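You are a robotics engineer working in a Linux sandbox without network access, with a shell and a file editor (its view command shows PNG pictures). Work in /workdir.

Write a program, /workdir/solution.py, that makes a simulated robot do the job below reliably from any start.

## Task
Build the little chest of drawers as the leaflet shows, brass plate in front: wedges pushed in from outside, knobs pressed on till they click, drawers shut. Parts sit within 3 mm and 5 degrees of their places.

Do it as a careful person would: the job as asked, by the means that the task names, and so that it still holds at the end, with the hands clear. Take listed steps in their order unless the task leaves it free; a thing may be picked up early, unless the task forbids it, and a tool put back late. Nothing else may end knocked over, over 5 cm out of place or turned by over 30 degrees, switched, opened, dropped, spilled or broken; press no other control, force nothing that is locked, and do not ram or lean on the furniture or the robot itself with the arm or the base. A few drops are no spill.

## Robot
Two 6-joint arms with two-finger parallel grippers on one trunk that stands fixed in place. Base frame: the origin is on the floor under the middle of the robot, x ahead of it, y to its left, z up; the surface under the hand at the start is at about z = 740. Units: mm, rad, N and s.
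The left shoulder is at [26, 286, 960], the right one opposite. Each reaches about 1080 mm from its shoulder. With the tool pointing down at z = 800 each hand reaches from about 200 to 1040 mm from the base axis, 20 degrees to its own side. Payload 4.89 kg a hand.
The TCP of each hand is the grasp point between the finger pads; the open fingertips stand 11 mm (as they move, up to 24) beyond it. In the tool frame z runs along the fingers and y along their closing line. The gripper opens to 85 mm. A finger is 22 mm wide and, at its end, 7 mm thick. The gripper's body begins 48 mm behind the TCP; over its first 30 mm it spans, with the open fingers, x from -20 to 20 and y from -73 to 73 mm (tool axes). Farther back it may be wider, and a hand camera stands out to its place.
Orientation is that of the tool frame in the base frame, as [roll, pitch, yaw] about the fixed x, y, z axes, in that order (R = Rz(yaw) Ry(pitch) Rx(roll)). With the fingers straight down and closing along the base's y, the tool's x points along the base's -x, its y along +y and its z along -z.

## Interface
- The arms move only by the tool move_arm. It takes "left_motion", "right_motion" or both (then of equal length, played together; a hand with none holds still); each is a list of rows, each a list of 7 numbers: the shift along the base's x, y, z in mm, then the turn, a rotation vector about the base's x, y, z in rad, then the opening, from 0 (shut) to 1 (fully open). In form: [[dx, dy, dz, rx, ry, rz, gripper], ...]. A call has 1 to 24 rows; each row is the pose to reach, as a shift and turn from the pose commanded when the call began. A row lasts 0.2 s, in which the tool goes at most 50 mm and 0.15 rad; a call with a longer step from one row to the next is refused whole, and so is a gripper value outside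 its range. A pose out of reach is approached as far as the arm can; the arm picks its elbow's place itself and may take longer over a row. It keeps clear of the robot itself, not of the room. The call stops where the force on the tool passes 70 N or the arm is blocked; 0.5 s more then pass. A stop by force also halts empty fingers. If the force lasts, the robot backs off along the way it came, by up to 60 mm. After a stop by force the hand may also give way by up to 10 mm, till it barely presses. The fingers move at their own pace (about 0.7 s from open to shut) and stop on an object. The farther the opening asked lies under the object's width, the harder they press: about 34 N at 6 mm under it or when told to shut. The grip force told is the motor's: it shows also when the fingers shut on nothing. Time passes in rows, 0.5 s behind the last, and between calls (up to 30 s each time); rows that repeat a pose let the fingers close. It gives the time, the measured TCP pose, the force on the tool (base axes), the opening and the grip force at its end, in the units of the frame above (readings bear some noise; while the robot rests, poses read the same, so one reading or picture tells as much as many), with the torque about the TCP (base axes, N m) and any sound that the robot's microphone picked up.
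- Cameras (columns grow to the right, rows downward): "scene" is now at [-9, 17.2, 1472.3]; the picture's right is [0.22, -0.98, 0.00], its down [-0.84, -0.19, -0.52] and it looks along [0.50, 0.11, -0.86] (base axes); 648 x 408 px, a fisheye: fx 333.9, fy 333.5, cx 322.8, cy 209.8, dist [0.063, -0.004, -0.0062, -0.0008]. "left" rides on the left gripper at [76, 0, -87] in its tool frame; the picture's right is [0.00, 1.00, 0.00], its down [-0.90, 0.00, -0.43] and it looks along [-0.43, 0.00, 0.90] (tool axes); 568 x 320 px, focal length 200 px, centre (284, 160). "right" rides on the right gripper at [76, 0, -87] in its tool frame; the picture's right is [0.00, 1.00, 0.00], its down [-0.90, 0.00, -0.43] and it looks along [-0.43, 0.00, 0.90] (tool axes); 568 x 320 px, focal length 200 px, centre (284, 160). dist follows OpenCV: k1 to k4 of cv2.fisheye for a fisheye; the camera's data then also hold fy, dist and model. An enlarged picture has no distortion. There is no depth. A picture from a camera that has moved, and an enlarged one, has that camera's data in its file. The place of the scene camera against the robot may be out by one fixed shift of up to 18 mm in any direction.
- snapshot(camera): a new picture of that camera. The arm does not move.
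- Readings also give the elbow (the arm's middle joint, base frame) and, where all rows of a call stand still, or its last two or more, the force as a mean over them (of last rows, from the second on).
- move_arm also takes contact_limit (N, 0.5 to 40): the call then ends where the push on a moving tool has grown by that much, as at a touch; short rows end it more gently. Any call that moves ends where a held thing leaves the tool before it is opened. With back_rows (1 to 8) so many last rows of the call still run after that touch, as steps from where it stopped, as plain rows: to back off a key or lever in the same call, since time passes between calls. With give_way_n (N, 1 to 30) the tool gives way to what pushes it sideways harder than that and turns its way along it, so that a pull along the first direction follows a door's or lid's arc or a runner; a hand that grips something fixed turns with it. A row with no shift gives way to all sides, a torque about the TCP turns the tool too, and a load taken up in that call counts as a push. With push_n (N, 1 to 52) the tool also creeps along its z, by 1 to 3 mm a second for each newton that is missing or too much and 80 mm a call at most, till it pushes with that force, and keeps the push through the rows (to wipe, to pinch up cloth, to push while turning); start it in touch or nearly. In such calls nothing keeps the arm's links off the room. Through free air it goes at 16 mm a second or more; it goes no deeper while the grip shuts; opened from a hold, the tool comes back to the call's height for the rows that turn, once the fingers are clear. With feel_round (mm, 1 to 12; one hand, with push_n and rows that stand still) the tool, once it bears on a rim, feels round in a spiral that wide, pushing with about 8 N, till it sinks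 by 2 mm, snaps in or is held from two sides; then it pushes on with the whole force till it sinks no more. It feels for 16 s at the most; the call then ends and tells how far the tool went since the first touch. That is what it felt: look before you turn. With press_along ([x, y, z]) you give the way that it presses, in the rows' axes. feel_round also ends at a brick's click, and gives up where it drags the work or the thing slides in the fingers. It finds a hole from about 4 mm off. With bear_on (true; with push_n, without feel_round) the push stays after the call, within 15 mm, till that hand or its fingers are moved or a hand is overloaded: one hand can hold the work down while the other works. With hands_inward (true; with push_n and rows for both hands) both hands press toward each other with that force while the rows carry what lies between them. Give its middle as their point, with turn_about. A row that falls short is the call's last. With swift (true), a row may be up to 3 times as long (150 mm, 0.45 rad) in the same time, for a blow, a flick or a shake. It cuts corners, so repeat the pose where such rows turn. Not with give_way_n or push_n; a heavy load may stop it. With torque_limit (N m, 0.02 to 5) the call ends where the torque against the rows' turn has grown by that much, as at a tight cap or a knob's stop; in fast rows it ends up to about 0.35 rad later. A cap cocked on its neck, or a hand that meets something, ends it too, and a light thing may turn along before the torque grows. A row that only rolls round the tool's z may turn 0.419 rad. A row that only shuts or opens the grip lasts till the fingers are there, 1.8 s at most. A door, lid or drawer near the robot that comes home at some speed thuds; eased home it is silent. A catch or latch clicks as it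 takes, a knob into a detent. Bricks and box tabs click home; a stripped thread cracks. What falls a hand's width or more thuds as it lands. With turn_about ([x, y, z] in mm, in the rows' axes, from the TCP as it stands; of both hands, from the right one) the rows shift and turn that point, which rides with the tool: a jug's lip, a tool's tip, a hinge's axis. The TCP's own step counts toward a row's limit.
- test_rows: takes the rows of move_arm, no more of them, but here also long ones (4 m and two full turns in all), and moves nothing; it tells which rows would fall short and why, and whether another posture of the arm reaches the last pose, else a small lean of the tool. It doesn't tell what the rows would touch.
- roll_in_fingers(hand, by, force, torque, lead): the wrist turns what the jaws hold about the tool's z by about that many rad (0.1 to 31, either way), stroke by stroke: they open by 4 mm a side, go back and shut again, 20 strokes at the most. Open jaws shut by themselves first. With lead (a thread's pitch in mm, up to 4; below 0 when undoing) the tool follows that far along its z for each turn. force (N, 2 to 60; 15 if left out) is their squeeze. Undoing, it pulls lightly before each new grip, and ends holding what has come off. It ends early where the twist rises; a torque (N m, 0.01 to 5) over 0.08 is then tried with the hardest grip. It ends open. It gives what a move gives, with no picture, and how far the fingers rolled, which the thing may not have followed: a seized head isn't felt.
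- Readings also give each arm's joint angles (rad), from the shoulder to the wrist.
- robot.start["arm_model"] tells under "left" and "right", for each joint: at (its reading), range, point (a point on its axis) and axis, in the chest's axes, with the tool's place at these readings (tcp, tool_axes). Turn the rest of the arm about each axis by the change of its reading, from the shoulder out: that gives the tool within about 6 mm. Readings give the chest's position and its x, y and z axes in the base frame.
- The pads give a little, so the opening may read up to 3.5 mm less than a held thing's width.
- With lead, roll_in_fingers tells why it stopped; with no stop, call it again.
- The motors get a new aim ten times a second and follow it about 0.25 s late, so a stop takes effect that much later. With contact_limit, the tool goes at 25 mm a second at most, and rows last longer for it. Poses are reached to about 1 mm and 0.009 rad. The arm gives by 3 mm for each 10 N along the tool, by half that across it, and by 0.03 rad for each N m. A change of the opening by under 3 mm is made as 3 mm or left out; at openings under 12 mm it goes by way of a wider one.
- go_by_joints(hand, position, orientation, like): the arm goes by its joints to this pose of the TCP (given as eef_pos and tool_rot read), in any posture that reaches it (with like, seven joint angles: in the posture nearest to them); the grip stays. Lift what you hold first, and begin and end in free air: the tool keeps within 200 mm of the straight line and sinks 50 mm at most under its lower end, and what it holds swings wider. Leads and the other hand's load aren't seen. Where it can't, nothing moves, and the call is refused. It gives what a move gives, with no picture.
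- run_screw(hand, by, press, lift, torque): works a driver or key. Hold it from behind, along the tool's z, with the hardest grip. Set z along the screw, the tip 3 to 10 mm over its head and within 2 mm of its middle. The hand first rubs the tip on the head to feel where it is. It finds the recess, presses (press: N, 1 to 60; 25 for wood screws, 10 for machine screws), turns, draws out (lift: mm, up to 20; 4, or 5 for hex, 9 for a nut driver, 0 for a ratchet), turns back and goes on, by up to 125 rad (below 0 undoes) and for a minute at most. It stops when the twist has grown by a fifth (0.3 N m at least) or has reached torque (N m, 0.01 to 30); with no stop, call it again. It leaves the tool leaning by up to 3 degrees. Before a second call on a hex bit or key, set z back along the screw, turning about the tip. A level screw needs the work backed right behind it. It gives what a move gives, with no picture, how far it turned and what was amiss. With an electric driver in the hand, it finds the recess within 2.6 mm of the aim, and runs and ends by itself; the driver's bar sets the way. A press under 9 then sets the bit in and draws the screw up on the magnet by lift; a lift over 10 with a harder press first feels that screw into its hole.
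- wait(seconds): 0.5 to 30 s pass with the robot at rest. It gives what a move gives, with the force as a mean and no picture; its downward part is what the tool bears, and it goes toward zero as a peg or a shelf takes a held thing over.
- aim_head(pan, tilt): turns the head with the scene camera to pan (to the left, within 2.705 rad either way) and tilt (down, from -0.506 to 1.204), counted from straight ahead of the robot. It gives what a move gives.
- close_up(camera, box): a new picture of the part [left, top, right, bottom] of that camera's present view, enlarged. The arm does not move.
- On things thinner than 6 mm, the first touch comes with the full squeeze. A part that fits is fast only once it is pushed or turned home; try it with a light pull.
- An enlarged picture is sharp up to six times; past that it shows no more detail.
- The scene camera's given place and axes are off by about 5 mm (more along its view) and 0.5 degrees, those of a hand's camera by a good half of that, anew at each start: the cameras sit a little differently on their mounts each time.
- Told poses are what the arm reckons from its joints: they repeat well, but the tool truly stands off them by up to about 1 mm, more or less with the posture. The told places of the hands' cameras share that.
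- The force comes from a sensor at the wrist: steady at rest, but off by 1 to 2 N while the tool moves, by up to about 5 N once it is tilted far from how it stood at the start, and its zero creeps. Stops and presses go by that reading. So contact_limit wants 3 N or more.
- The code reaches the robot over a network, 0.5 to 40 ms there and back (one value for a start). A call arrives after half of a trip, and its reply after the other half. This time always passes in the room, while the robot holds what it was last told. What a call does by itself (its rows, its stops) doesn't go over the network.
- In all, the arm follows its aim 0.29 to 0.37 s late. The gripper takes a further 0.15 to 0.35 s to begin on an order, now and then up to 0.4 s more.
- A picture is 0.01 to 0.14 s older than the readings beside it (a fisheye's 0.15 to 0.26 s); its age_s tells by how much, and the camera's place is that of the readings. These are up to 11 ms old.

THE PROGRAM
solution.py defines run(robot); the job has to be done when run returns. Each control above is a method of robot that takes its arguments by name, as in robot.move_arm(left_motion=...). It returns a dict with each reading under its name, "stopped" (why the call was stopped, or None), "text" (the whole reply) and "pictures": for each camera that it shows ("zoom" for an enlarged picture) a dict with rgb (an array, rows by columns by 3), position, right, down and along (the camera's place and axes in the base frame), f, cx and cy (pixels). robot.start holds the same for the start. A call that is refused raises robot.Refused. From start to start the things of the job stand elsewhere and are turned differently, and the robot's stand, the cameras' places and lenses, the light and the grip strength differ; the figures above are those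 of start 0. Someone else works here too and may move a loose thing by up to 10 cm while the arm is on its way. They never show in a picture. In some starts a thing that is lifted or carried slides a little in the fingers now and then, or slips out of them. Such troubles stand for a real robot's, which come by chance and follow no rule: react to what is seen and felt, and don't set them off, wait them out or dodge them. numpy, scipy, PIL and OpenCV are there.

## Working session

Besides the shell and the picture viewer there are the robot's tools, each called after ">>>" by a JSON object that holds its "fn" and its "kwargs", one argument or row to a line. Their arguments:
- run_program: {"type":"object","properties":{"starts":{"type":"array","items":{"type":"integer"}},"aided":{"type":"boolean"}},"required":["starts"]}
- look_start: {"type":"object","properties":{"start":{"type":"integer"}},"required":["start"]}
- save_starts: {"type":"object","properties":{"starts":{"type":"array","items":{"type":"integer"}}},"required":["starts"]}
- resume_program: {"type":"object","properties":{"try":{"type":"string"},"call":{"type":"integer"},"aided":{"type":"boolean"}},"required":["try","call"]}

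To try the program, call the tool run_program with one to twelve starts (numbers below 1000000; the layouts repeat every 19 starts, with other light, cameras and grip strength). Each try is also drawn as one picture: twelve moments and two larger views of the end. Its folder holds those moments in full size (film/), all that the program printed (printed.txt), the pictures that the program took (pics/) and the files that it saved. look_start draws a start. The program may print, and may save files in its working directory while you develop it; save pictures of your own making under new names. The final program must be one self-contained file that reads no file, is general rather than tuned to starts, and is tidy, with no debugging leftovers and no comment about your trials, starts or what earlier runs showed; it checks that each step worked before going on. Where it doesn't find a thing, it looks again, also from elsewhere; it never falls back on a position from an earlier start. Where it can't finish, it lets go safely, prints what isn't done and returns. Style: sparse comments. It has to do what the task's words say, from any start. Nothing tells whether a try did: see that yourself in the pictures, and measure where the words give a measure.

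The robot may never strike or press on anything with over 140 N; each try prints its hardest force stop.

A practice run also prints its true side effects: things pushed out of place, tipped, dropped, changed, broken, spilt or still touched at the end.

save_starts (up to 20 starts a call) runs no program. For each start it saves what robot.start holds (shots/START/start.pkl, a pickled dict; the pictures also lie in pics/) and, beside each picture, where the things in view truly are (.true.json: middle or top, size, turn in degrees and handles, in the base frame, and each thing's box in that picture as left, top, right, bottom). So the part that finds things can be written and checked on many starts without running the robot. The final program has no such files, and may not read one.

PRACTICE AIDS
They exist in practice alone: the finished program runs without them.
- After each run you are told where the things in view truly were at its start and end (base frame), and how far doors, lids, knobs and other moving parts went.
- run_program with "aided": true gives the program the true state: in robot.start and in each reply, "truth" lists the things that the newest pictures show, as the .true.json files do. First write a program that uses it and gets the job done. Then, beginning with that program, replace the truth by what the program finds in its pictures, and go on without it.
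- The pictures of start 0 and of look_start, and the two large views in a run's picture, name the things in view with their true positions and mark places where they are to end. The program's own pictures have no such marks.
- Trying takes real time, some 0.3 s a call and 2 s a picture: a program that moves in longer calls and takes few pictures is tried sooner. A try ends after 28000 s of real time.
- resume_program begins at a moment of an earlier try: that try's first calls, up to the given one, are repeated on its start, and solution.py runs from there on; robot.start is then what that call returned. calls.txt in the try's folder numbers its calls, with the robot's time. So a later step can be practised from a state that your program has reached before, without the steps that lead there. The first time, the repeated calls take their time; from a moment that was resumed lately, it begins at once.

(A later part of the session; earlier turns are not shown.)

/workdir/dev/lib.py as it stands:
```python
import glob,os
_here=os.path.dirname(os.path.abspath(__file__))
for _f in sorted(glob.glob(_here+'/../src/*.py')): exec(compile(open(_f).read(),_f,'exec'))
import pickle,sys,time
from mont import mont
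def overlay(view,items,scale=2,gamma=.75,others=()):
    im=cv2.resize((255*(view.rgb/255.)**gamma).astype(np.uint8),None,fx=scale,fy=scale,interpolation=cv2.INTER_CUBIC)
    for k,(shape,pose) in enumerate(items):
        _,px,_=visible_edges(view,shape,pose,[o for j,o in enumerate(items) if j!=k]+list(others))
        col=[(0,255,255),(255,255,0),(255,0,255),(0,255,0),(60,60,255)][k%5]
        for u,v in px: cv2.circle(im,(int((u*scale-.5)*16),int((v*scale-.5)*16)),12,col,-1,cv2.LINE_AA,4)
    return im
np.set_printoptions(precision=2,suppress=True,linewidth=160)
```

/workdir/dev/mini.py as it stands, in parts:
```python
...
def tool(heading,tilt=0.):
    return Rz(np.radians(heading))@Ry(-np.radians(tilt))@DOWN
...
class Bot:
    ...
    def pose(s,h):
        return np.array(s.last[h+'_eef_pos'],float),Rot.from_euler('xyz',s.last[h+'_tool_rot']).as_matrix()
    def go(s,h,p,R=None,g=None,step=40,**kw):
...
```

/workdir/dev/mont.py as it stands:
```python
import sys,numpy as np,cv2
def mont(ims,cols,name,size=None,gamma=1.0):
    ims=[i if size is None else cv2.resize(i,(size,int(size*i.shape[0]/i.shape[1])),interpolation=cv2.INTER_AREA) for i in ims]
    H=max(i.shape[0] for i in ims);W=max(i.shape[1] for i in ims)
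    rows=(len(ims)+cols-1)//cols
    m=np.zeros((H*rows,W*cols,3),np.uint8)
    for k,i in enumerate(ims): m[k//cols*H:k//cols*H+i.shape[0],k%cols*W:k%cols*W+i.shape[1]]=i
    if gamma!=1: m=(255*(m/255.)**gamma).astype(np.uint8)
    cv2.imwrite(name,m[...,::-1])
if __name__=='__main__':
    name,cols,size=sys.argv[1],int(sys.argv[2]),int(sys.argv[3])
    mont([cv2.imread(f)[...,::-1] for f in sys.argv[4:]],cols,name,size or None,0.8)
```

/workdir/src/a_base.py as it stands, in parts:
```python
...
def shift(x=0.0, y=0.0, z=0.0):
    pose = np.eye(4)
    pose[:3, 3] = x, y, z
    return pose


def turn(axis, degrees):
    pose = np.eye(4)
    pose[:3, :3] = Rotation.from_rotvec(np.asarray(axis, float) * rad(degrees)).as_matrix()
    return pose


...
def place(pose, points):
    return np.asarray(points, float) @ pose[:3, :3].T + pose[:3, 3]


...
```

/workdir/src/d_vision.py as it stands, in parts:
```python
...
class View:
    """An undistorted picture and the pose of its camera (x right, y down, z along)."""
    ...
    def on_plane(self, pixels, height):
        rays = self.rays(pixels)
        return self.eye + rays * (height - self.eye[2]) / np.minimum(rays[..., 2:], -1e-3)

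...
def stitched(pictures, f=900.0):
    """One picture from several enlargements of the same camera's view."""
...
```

View /workdir/pics/lay_a.png

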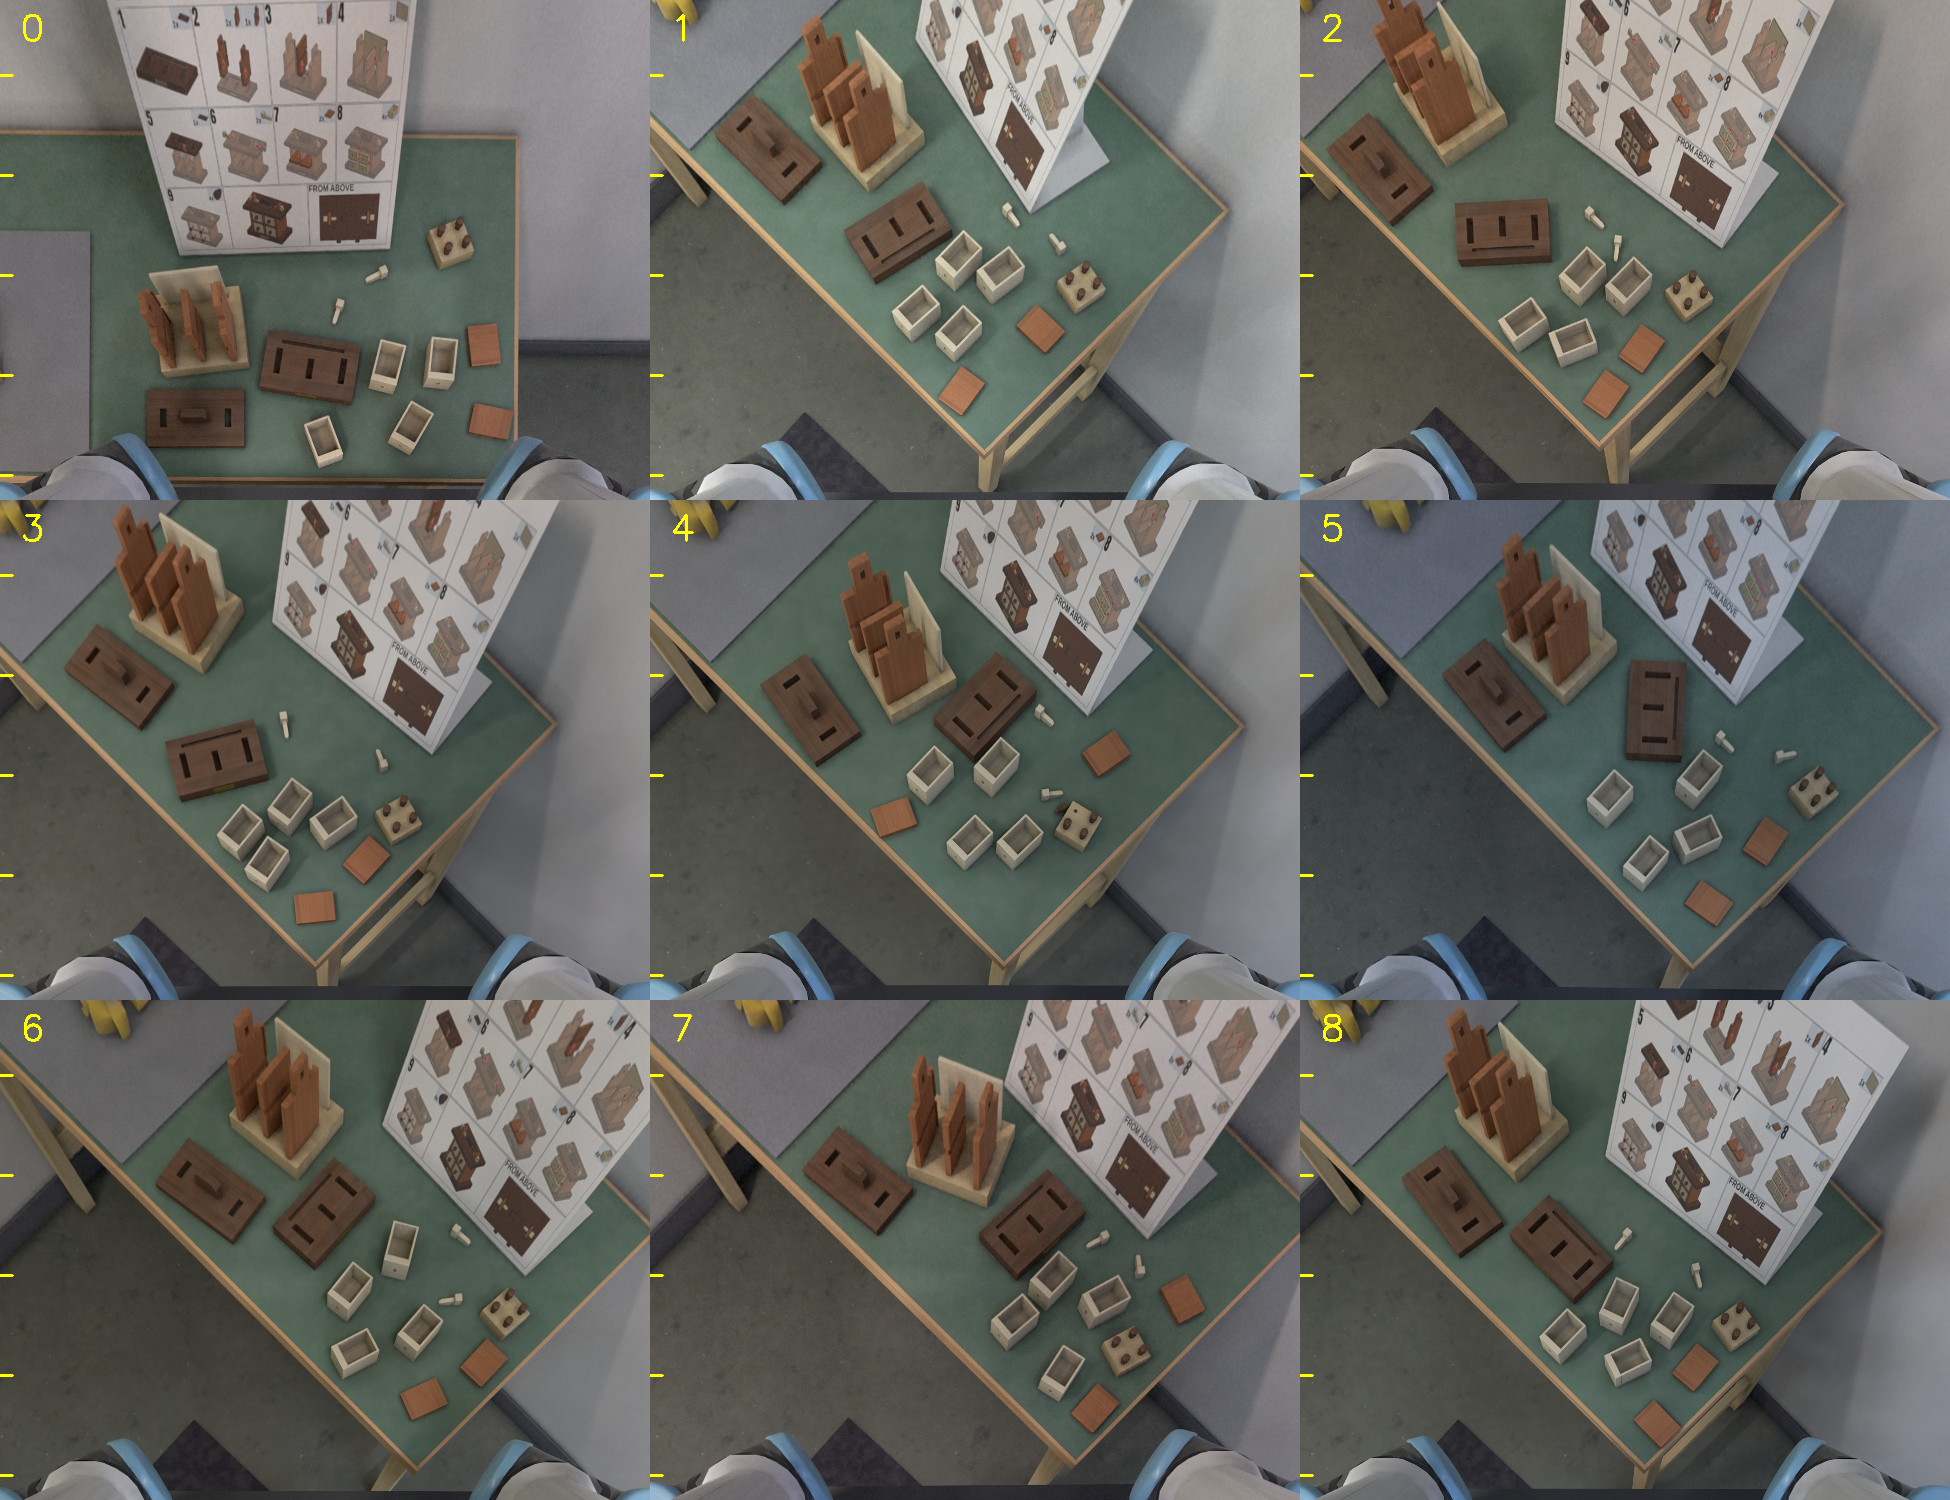

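View /workdir/pics/lay_b.png

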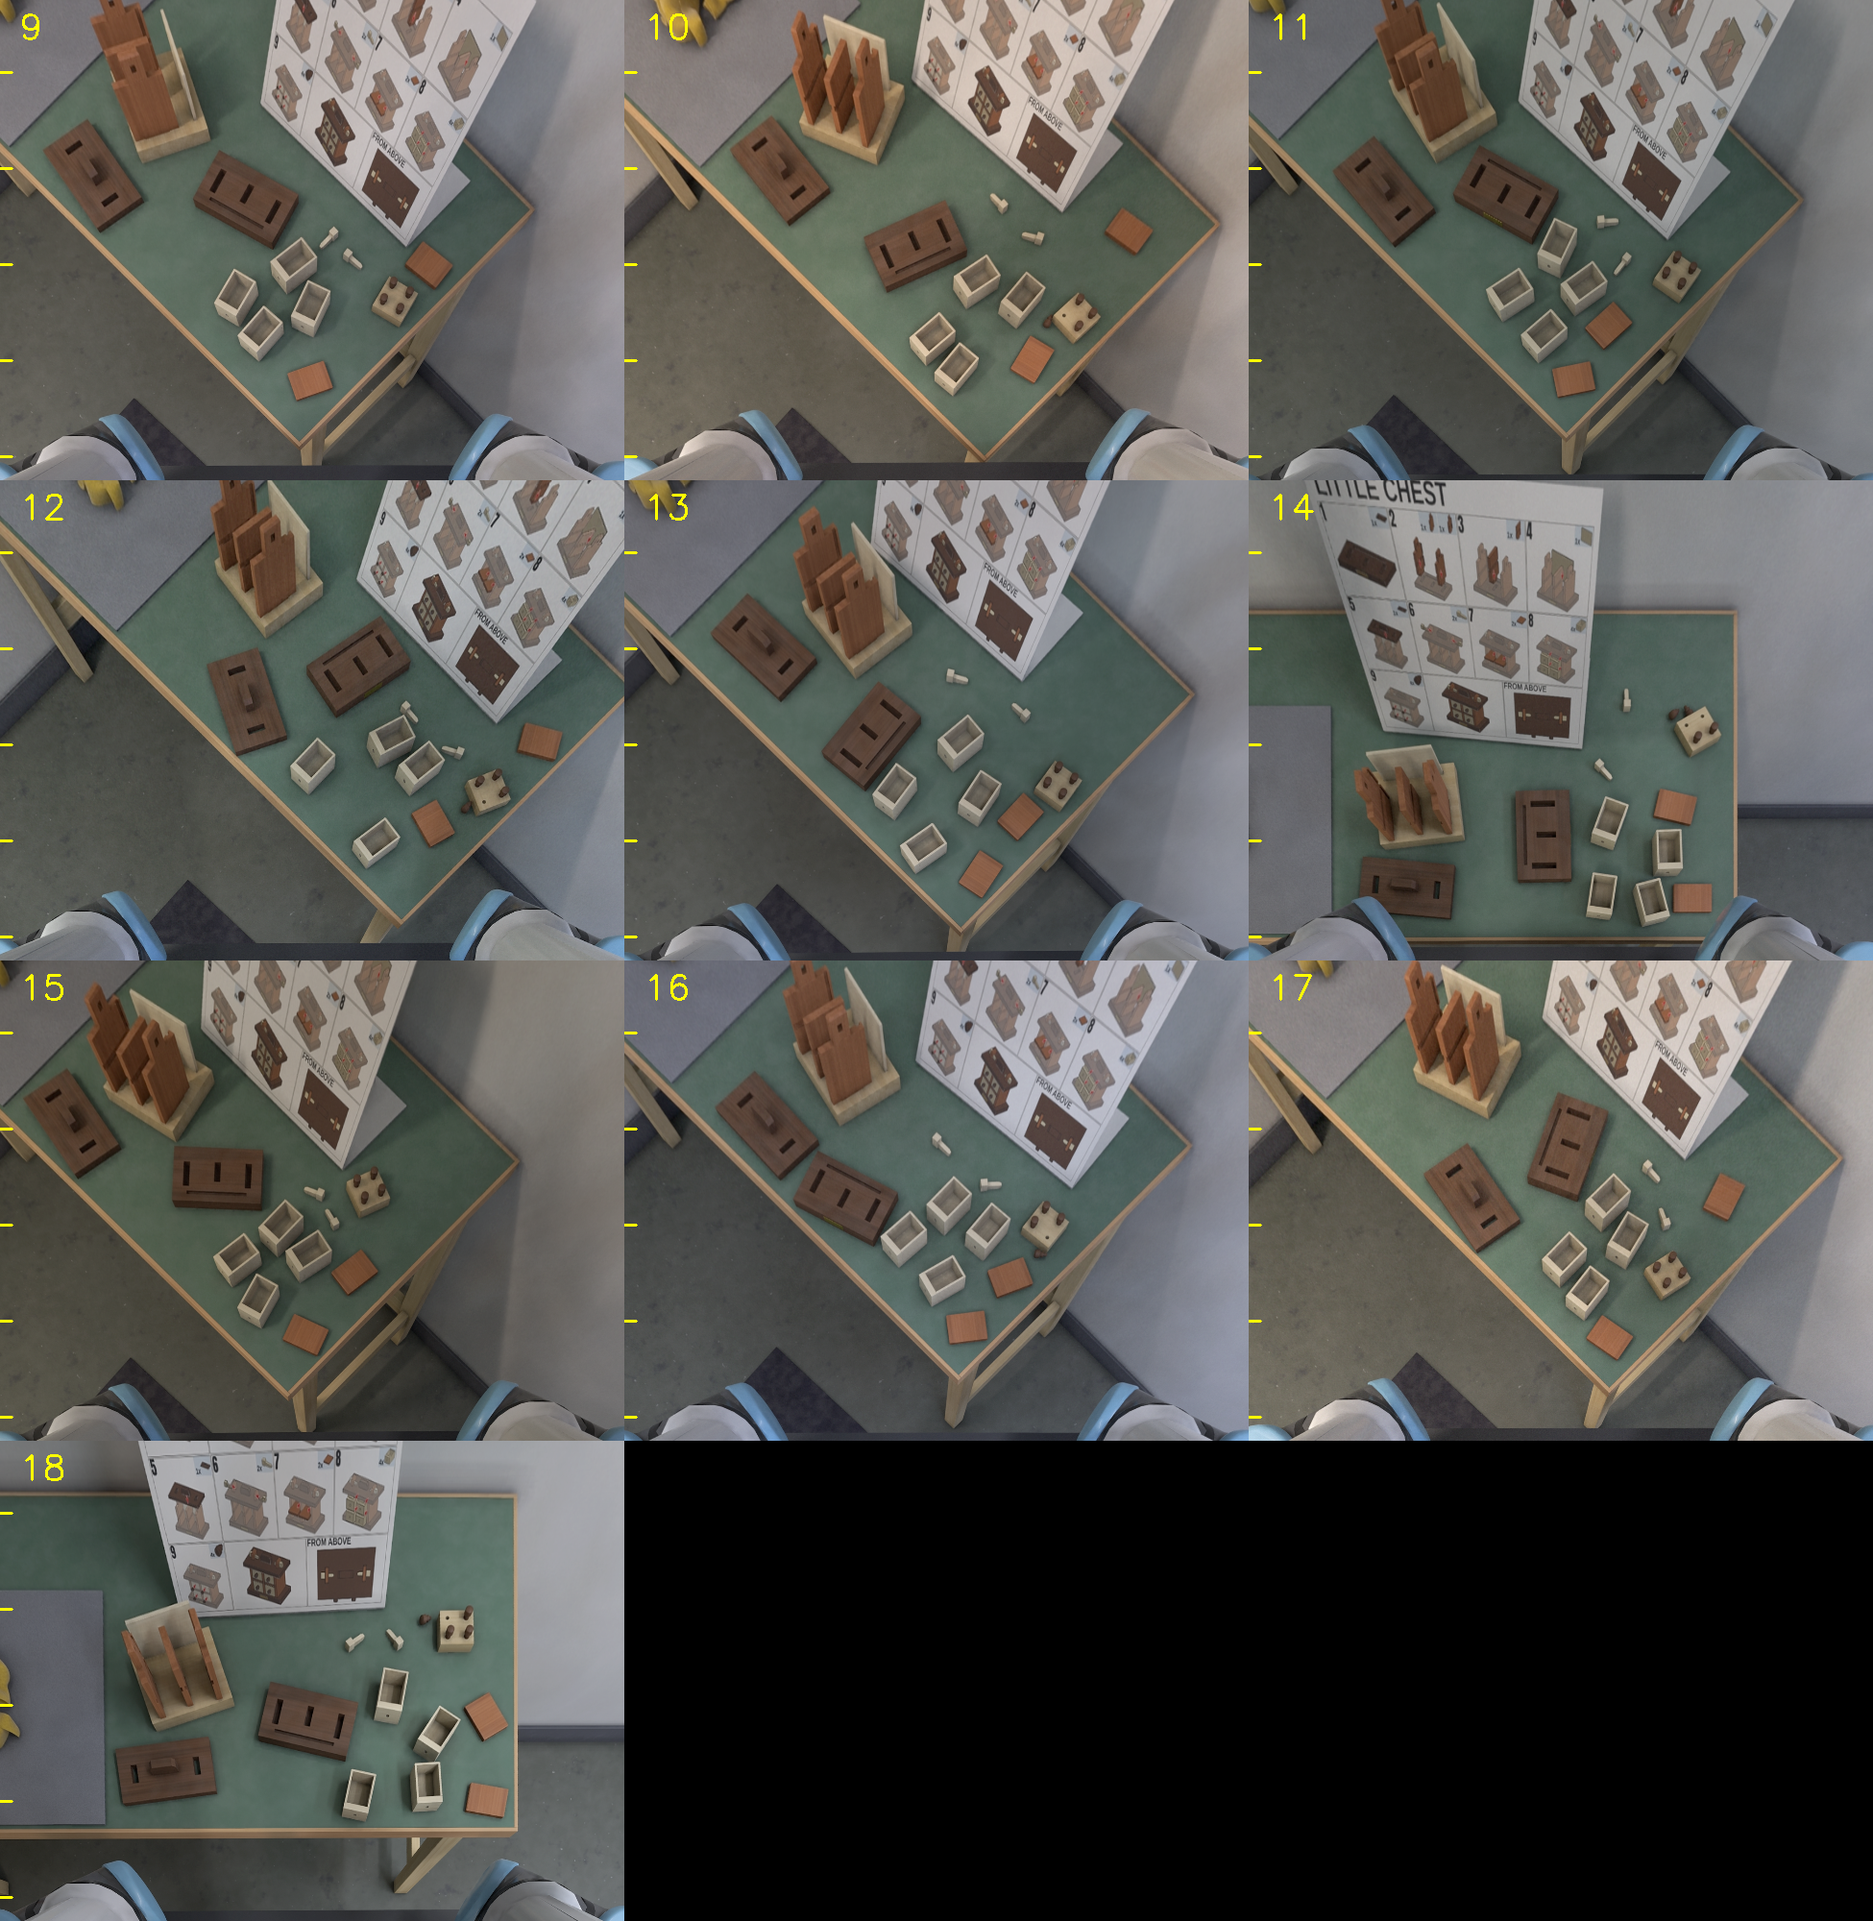

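```bash
cd /workdir; python3 - <<'E'
import pickle
for s in (0,1,5,14):
    d=pickle.load(open(f'shots/{s}/start.pkl','rb'))
    print(d['chest position'],d['chest axes'],d['arm_model']['left']['point'][0],d['left_eef_pos'],d['right_eef_pos'])
print({k:v for k,v in d['pictures']['left'].items() if k!='rgb'})
E
cat dev/mini.py > solution.py; cat >> solution.py <<'E'
def run(robot):
    np.set_printoptions(precision=2,suppress=True)
    b=Bot(robot); h='left'
    def rep(tag,p,R):
        q,S=b.pose(h); print(tag,'t',b.last['clock'],q-p,np.degrees(Rot.from_matrix(S@R.T).as_rotvec()),b.last['left_ft_force'])
    p=np.array([600,150,930.]);R=tool(40,0)
    b.go(h,p,R); rep('big',p,R)
    for i in range(2): b.last=robot.wait(seconds=.5); rep('wait',p,R)
    for d in ([.3,0,0],[.3,0,0],[-.3,0,0],[0,.2,0],[0,-.2,0],[0,0,-1],[0,0,-10],[0,0,-20],[0,0,30],[30,0,0],[0,30,0]):
        p=p+d; b.last=robot.move_arm(left_motion=[[*map(float,d),0,0,0,1]]); rep(str(d),p,R)
        b.last=robot.wait(seconds=.5); rep('  wait',p,R)
    for w in ([.002,0,0],[0,.002,0],[0,0,.003],[0,0,.1]):
        R=Rot.from_rotvec(w).as_matrix()@R; b.last=robot.move_arm(left_motion=[[0,0,0,*map(float,w),1]]*2); rep(str(w),p,R)
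    d=[0,0,-30];p=p+d
    b.last=robot.move_arm(left_motion=[[0,0,-30.,0,0,0,1]],contact_limit=4); rep('cl',p,R)
    b.last=robot.wait(seconds=.5); rep('  wait',p,R)
    t=time.time();r=robot.test_rows(left_motion=[[0,0,50.,0,0,0,1],[-500,0,50.,0,0,0,1],[900,0,50.,0,0,0,1]]); print(time.time()-t,list(r.keys()),r['text'],r['stopped'])
    r=robot.test_rows(left_motion=[[0,0,50.,0,0,0,1]]); print(r['text'],r['stopped'])
    r=robot.snapshot(camera='left'); print(list(r.keys()))
    # the other hand comes near
    b.go(h,[600,100,950],tool(0,0))
    b.go('right',[600,-200,950],tool(0,0))
    for y in (-120,-80,-60,-40,-20,0):
        try: b.go('right',[600,y,950]); print(y,b.pose('right')[0],b.last['stopped'])
        except Exception as e: print(y,repr(e)); break
    b.go('right',[600,-200,950],tool(0,0))
    b.go(h,[600,100,950],tool(90,0)); b.go('right',[600,-200,950],tool(-90,0))
    for y in (-180,-150,-120,-100,-80,-60):
        q=b.pose('right')[0]
        print(y,robot.test_rows(right_motion=[[0,float(y-q[1]),0,0,0,0,1]])['text'][:200])
E
```

```text
[-0.0, 0.1, 959.8] [[1.0, -0.0004, 0.0], [0.0004, 1.0, 0.0], [0.0, 0.0, 1.0]] [60.0, 420.0, 0.0] [537.4, 158.5, 1055.4] [604.6, -339.0, 1020.3]
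[0.1, -0.0, 960.0] [[1.0, 0.0, 0.0], [0.0, 1.0, 0.0], [0.0, 0.0, 1.0]] [60.0, 420.0, 0.0] [677.1, 408.8, 1042.4] [674.6, -265.4, 1030.2]
[-0.1, -0.0, 959.9] [[1.0, 0.0, 0.0], [0.0, 1.0, 0.0], [0.0, 0.0, 1.0]] [60.0, 420.0, 0.0] [548.9, 111.9, 982.5] [634.9, -333.8, 1064.6]
[0.2, 0.1, 960.0] [[1.0, 0.0, 0.0], [0.0, 1.0, 0.0], [0.0, 0.0, 1.0]] [60.0, 420.0, 0.0] [544.3, 133.3, 1028.7] [517.4, -296.8, 1022.8]
{'position': array([ 467.4,  132. , 1114.7]), 'right': array([2.0e-04, 1.0e+00, 1.4e-03]), 'down': array([ 9.023e-01, -9.000e-04,  4.312e-01]), 'along': array([ 0.4312,  0.0011, -0.9023]), 'f': 200.3, 'cx': 284.0, 'cy': 160.0, 'age_s': 0.039}
```

>>> {"fn": "run_program", "kwargs": {
  "starts": [3]
}}

```text
start 3: the program ran to its end; ended at 49 s after 51 calls; force stops 1, the hardest at 71 N; side effects: none; picture: runs/008_start3/film.png
truly, at the start (base frame, mm): chest plinth middle [628.0, 215.0, 749.0], turned -76.0 degrees; left chest side middle [933.0, 338.0, 813.0], turned -124.0 degrees; right chest side middle [867.0, 238.0, 813.0], turned -124.0 degrees; chest partition middle [900.0, 288.0, 796.0], turned -124.0 degrees; chest backboard middle [968.0, 243.0, 789.0], turned -124.0 degrees; chest shelf middle [334.0, 18.0, 744.0], turned -174.0 degrees; chest shelf middle [431.0, -87.0, 744.0], turned -133.0 degrees; chest cover board middle [800.0, 414.0, 757.0], turned -128.0 degrees; tusk wedge middle [701.0, 78.0, 747.0], turned -171.0 degrees; tusk wedge middle [634.0, -115.0, 747.0], turned 20.0 degrees; small drawer middle [478.0, 164.0, 758.0], turned -130.0 degrees; small drawer middle [415.0, 111.0, 758.0], turned -125.0 degrees; small drawer middle [529.0, 66.0, 758.0], turned -128.0 degrees; small drawer middle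 [496.0, -20.0, 758.0], turned -144.0 degrees; drawer knob middle [515.0, -124.0, 763.0], turned -150.0 degrees; drawer knob middle [534.0, -157.0, 763.0], turned -150.0 degrees
truly, at the end (base frame, mm): chest plinth middle [628.0, 215.0, 749.0], turned -76.0 degrees; left chest side middle [933.0, 338.0, 813.0], turned -124.0 degrees; right chest side middle [867.0, 238.0, 813.0], turned -124.0 degrees; chest partition middle [900.0, 288.0, 796.0], turned -124.0 degrees; chest shelf middle [334.0, 18.0, 744.0], turned -174.0 degrees; chest shelf middle [431.0, -87.0, 744.0], turned -133.0 degrees; chest cover board middle [800.0, 414.0, 757.0], turned -128.0 degrees; tusk wedge middle [701.0, 78.0, 747.0], turned -171.0 degrees; tusk wedge middle [634.0, -115.0, 747.0], turned 20.0 degrees; small drawer middle [478.0, 164.0, 758.0], turned -130.0 degrees; small drawer middle [415.0, 111.0, 758.0], turned -125.0 degrees; small drawer middle [529.0, 66.0, 758.0], turned -128.0 degrees; small drawer middle [496.0, -20.0, 758.0], turned -144.0 degrees; drawer knob middle [515.0, -124.0, 763.0], turned -150.0 degrees; drawer knob middle [534.0, -157.0, 763.0], turned -150.0 degrees; drawer knob middle [483.0, -143.0, 763.0], turned -150.0 degrees
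3, -0.8, -0.2]
[0.002, 0, 0] t 25.5 [0.2 0.  0.6] [-0.21  0.07  0.03] [-0.3, -0.8, -0.3]
[0, 0.002, 0] t 26.5 [0.2 0.  0.6] [-0.21 -0.05  0.03] [-0.1, -0.6, -0.6]
[0, 0, 0.003] t 27.5 [0.2 0.  0.6] [-0.21 -0.05 -0.15] [0.0, -0.7, -0.4]
[0, 0, 0.1] t 28.5 [0.2 0.  0.6] [-0.16 -0.02  0.08] [-0.4, -0.5, -0.1]
cl t 30.4 [0.2 0.2 0.3] [-0.16 -0.02  0.08] [-1.5, 0.0, 0.2]
  wait t 31.4 [0.2 0.2 0.5] [-0.16 -0.02  0.08] [-1.4, 0.4, 0.1]
0.31514596939086914 ['stopped', 'text', 'left hand would fall short', 'pictures'] left hand would fall short: row 3 (row 3: joint 3 at its end (1 is at the shoulder); short by 610.0 mm and 0.0 rad; no clear posture reaches the last pose from here) None
every row is in reach None
['stopped', 'text', 'taken', 'pictures']
-120 [ 600.  -119.4  949.6] None
-80 [600.1 -81.1 950.1] None
-60 [600.  -60.2 950.1] None
-40 [601.  -42.5 950.1] None
short right [600, -20, 950] 8.204267182387477 joint angles: [0.415, 0.459, 0.0, 1.506, 1.979, 1.545, 0.421]
right_elbow: [229.8, -338.0, 1341.0]
right joints allow a turn about the tool's z of: [2.618, -3.491]
chest position: [0.0, 0.1, 959.9]
chest axes: [[1.0, 0.0, 0.0001], [0.0, 1.0, 0.0], [-0.0001, 0.0, 1.0]]
head pan, tilt: [-0.333, 0.953]
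-20 [601.1 -28.1 949.3] None
STOP stopped in row 1 (left hand): the force on the tool passed its limit at 71 N (the readings are from after the stop) (hand on the other arm); the commanded pose is now the measured one
short right [600, 0, 950] 14.361754767437027 1], [0.0, 1.0, -0.0001], [0.0001, 0.0001, 1.0]]
head pan, tilt: [-0.333, 0.953]
stops so far: 1, the hardest at 71 N
stopped in row 1 (left hand): the force on the tool passed its limit at 71 N (the readings are from after the stop) (hand on the other arm); the commanded pose is now the measured one
0 [602.7 -14.1 949.6] stopped in row 1 (left hand): the force on the tool passed its limit at 71 N (the readings are from after the stop) (hand on the other arm); the commanded pose is now the measured one
short right [600, -200, 950] 4.752893855326446 26, 1.593, 0.168]
right_elbow: [177.0, -393.0, 1367.9]
right joints allow a turn about the tool's z of: [2.793, -3.142]
chest position: [0.1, 0.2, 959.9]
chest axes: [[1.0, -0.0001, 0.0], [0.0001, 1.0, -0.0001], [0.0, 0.0001, 1.0]]
head pan, tilt: [-0.333, 0.953]
stops so far: 1, the hardest at 71 N
-180 every row is in reach
-150 every row is in reach
-120 every row is in reach
-100 every row is in reach
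-80 every row is in reach
-60 every row is in reach
```

```bash
cd /workdir; head -36 runs/008_start3/printed.txt | cut -c1-130
```

```text
big t 1.9 [-0.2  0.  -0.5] [-0.1   0.07  0.08] [-0.3, -0.7, 0.5]
wait t 2.9 [-0.5 -0.2  0.5] [-0.1   0.07  0.03] [-0.4, -0.2, 0.0]
wait t 4.0 [-0.5 -0.2  0.4] [-0.1   0.07  0.03] [-0.3, 0.0, 0.2]
[0.3, 0, 0] t 4.8 [ 0.2 -0.5  0.6] [-0.1   0.07  0.03] [-1.1, 0.2, 0.3]
  wait t 5.8 [ 0.2 -0.5  0.6] [-0.1   0.07  0.03] [-1.2, 0.7, 0.5]
[0.3, 0, 0] t 6.6 [-0.1 -0.5  0.6] [-0.1   0.07  0.03] [-0.5, 0.6, 0.3]
  wait t 7.7 [-0.1 -0.5  0.6] [-0.1   0.07  0.03] [-0.7, 0.6, 0.3]
[-0.3, 0, 0] t 8.5 [ 0.2 -0.5  0.6] [-0.1   0.07  0.03] [-1.2, 0.4, 0.4]
  wait t 9.6 [ 0.2 -0.5  0.6] [-0.1   0.07  0.03] [-0.8, 0.6, 0.3]
[0, 0.2, 0] t 10.4 [ 0.2 -0.7  0.6] [-0.1   0.07  0.03] [-1.0, 0.6, 0.1]
  wait t 11.4 [ 0.2 -0.7  0.6] [-0.1   0.07  0.03] [-1.3, 0.7, 0.2]
[0, -0.2, 0] t 12.2 [ 0.2 -0.5  0.6] [-0.1   0.07  0.03] [-1.0, 0.3, 0.1]
  wait t 13.3 [ 0.2 -0.5  0.6] [-0.1   0.07  0.03] [-0.8, 0.1, 0.2]
[0, 0, -1] t 14.1 [ 0.4 -0.4  0.4] [-0.1   0.07  0.03] [0.0, 0.6, 0.5]
  wait t 15.1 [ 0.4 -0.4  0.5] [-0.1   0.07  0.03] [-0.4, 0.1, 0.6]
[0, 0, -10] t 15.9 [-0.1 -0.3  0.3] [-0.1   0.07  0.03] [-0.8, -1.1, 1.2]
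  wait t 17.0 [-0.4 -0.1  0.1] [-0.1   0.07  0.03] [-0.4, -0.7, 0.8]
[0, 0, -20] t 17.8 [-0.7 -0.1  0.6] [-0.17  0.15  0.03] [-0.8, 0.2, 0.1]
  wait t 18.9 [-0.6 -0.1  0.7] [-0.1   0.07  0.03] [-0.4, -0.4, 0.3]
[0, 0, 30] t 19.7 [-0.4  0.3 -0.1] [-0.14  0.03  0.03] [-0.7, -0.4, 0.1]
  wait t 20.7 [-0.4  0.2 -0.2] [-0.1   0.07  0.03] [-1.3, -0.1, -0.2]
[30, 0, 0] t 21.5 [ 0.1 -0.1  0.5] [-0.17  0.15  0.03] [-1.1, 0.5, -0.1]
  wait t 22.6 [0.1 0.1 0.3] [-0.1   0.07  0.03] [-0.4, 0.3, -0.1]
[0, 30, 0] t 23.4 [0.3 0.3 0.6] [-0.22  0.12  0.03] [-0.5, 0.0, 0.2]
  wait t 24.4 [0.2 0.  0.5] [-0.1   0.07  0.03] [-0.3, -0.8, -0.2]
[0.002, 0, 0] t 25.5 [0.2 0.  0.6] [-0.21  0.07  0.03] [-0.3, -0.8, -0.3]
[0, 0.002, 0] t 26.5 [0.2 0.  0.6] [-0.21 -0.05  0.03] [-0.1, -0.6, -0.6]
[0, 0, 0.003] t 27.5 [0.2 0.  0.6] [-0.21 -0.05 -0.15] [0.0, -0.7, -0.4]
[0, 0, 0.1] t 28.5 [0.2 0.  0.6] [-0.16 -0.02  0.08] [-0.4, -0.5, -0.1]
cl t 30.4 [0.2 0.2 0.3] [-0.16 -0.02  0.08] [-1.5, 0.0, 0.2]
  wait t 31.4 [0.2 0.2 0.5] [-0.16 -0.02  0.08] [-1.4, 0.4, 0.1]
0.31514596939086914 ['stopped', 'text', 'left hand would fall short', 'pictures'] left hand would fall short: row 3 (row 3: joint 
every row is in reach None
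['stopped', 'text', 'taken', 'pictures']
-120 [ 600.  -119.4  949.6] None
-80 [600.1 -81.1 950.1] None
```

```bash
cd /workdir; cat > dev/t8.py <<'E'
from lib import *
import json
for s in range(19):
    for c in ('scene','left','right'):
        try: t=json.load(open(f'shots/{s}/pics/000_{c}.true.json'))
        except Exception as e: continue
        t=t if isinstance(t,list) else t[list(t)[0]]
        for i in t:
            if 'leaflet' in str(i): print(s,c,i)
E
ls shots/0 shots/0/pics; python3 dev/t8.py | cut -c1-250 | head -12; python3 - <<'E'
import sys; sys.path.insert(0,'dev')
from lib import *
d=pickle.load(open('data/survey10.pkl','rb'))
p=stitched(d['pics'][1:]); print(p['rgb'].shape,p['cx'],p['cy'], {k:v for k,v in d['pics'][0].items() if k!='rgb'})
mont([p['rgb']],1,'pics/st10.png',1400,.8)
print([t for t in d['truth'] if 'leaf' in t['name']])
E
```

```text
shots/0:
pics
start.pkl

shots/0/pics:
000_left.json
000_left.png
000_left.true.json
000_right.json
000_right.png
000_right.true.json
000_scene.json
000_scene.png
000_scene.true.json
(1478, 2078, 3) 1031.5659679408138 766.8742216687422 {'position': array([   3. ,   -0.1, 1483.3]), 'right': array([-0., -1.,  0.]), 'down': array([-0.78,  0.  , -0.62]), 'along': array([ 0.62, -0.  , -0.78]), 'f': 333.9, 'cx': 322.8, 'cy': 209.8, 'fy': 333.5, 'dist': array([ 0.06, -0.  , -0.01, -0.  ]), 'model': 'fisheye', 'age_s': 0.181}
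[{'name': 'chest leaflet', 'centre': [909.0, -157.0, 873.0], 'size': [420.0, 193.0, 265.0], 'yaw': -132.0, 'tilt': 0, 'foot_top_z': [740.0, 1005.0]}]Traceback (most recent call last):
  File "/workdir/dev/t8.py", line 8, in <module>
    for i in t:
             ^
TypeError: 'float' object is not iterable
```

View /workdir/pics/st10.png

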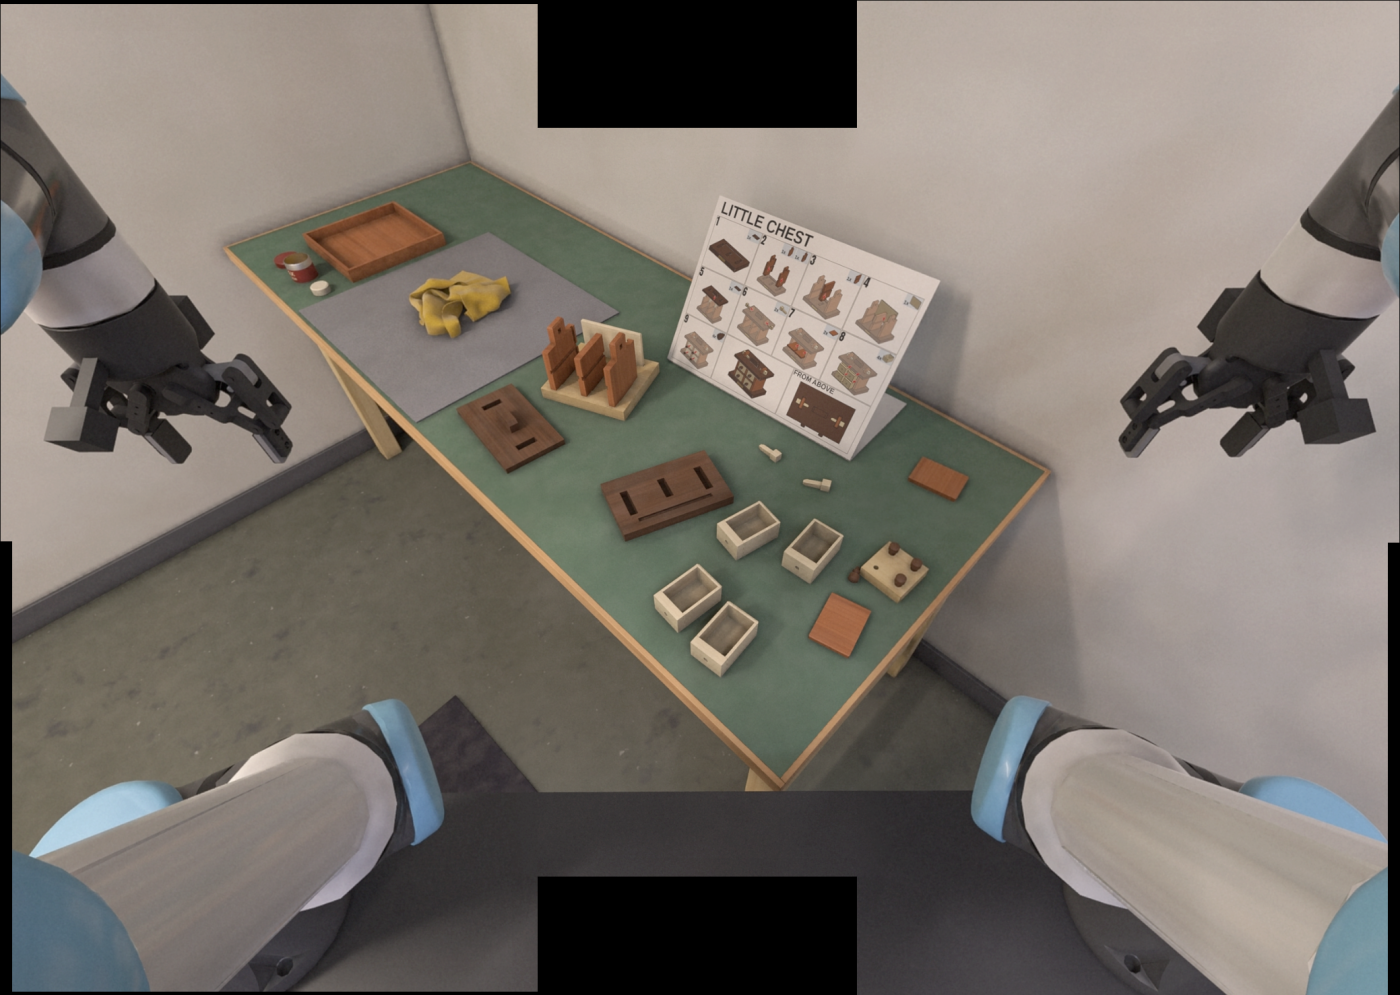

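```bash
cd /workdir; python3 - <<'E'
import sys; sys.path.insert(0,'dev')
from lib import *
d=pickle.load(open('data/survey10.pkl','rb'))
v=View(stitched(d['pics'][1:]))
k=2078/1400
T=shift(909,-157,740)@turn(Z,-132)
for n,p,z in (('bl',(668,360),740),('br',(849,459),740),('tl',(720,196),1005),('tr',(940,281),1005),('back',(906,405),742)):
    print(n,place(inv(T),v.on_plane(np.array(p)*k,z)))
print(v.on_plane(np.array([(550,791),(900,791)])*k,740))
E
```

```text
bl [-208.46  -80.47    0.  ]
br [205.49 -71.29   0.  ]
tl [-208.16   63.94  265.  ]
tr [208.02  70.23 265.  ]
back [208.68 112.54   2.  ]
[[ 190.59  166.66  740.  ]
 [ 190.03 -236.46  740.  ]]
```

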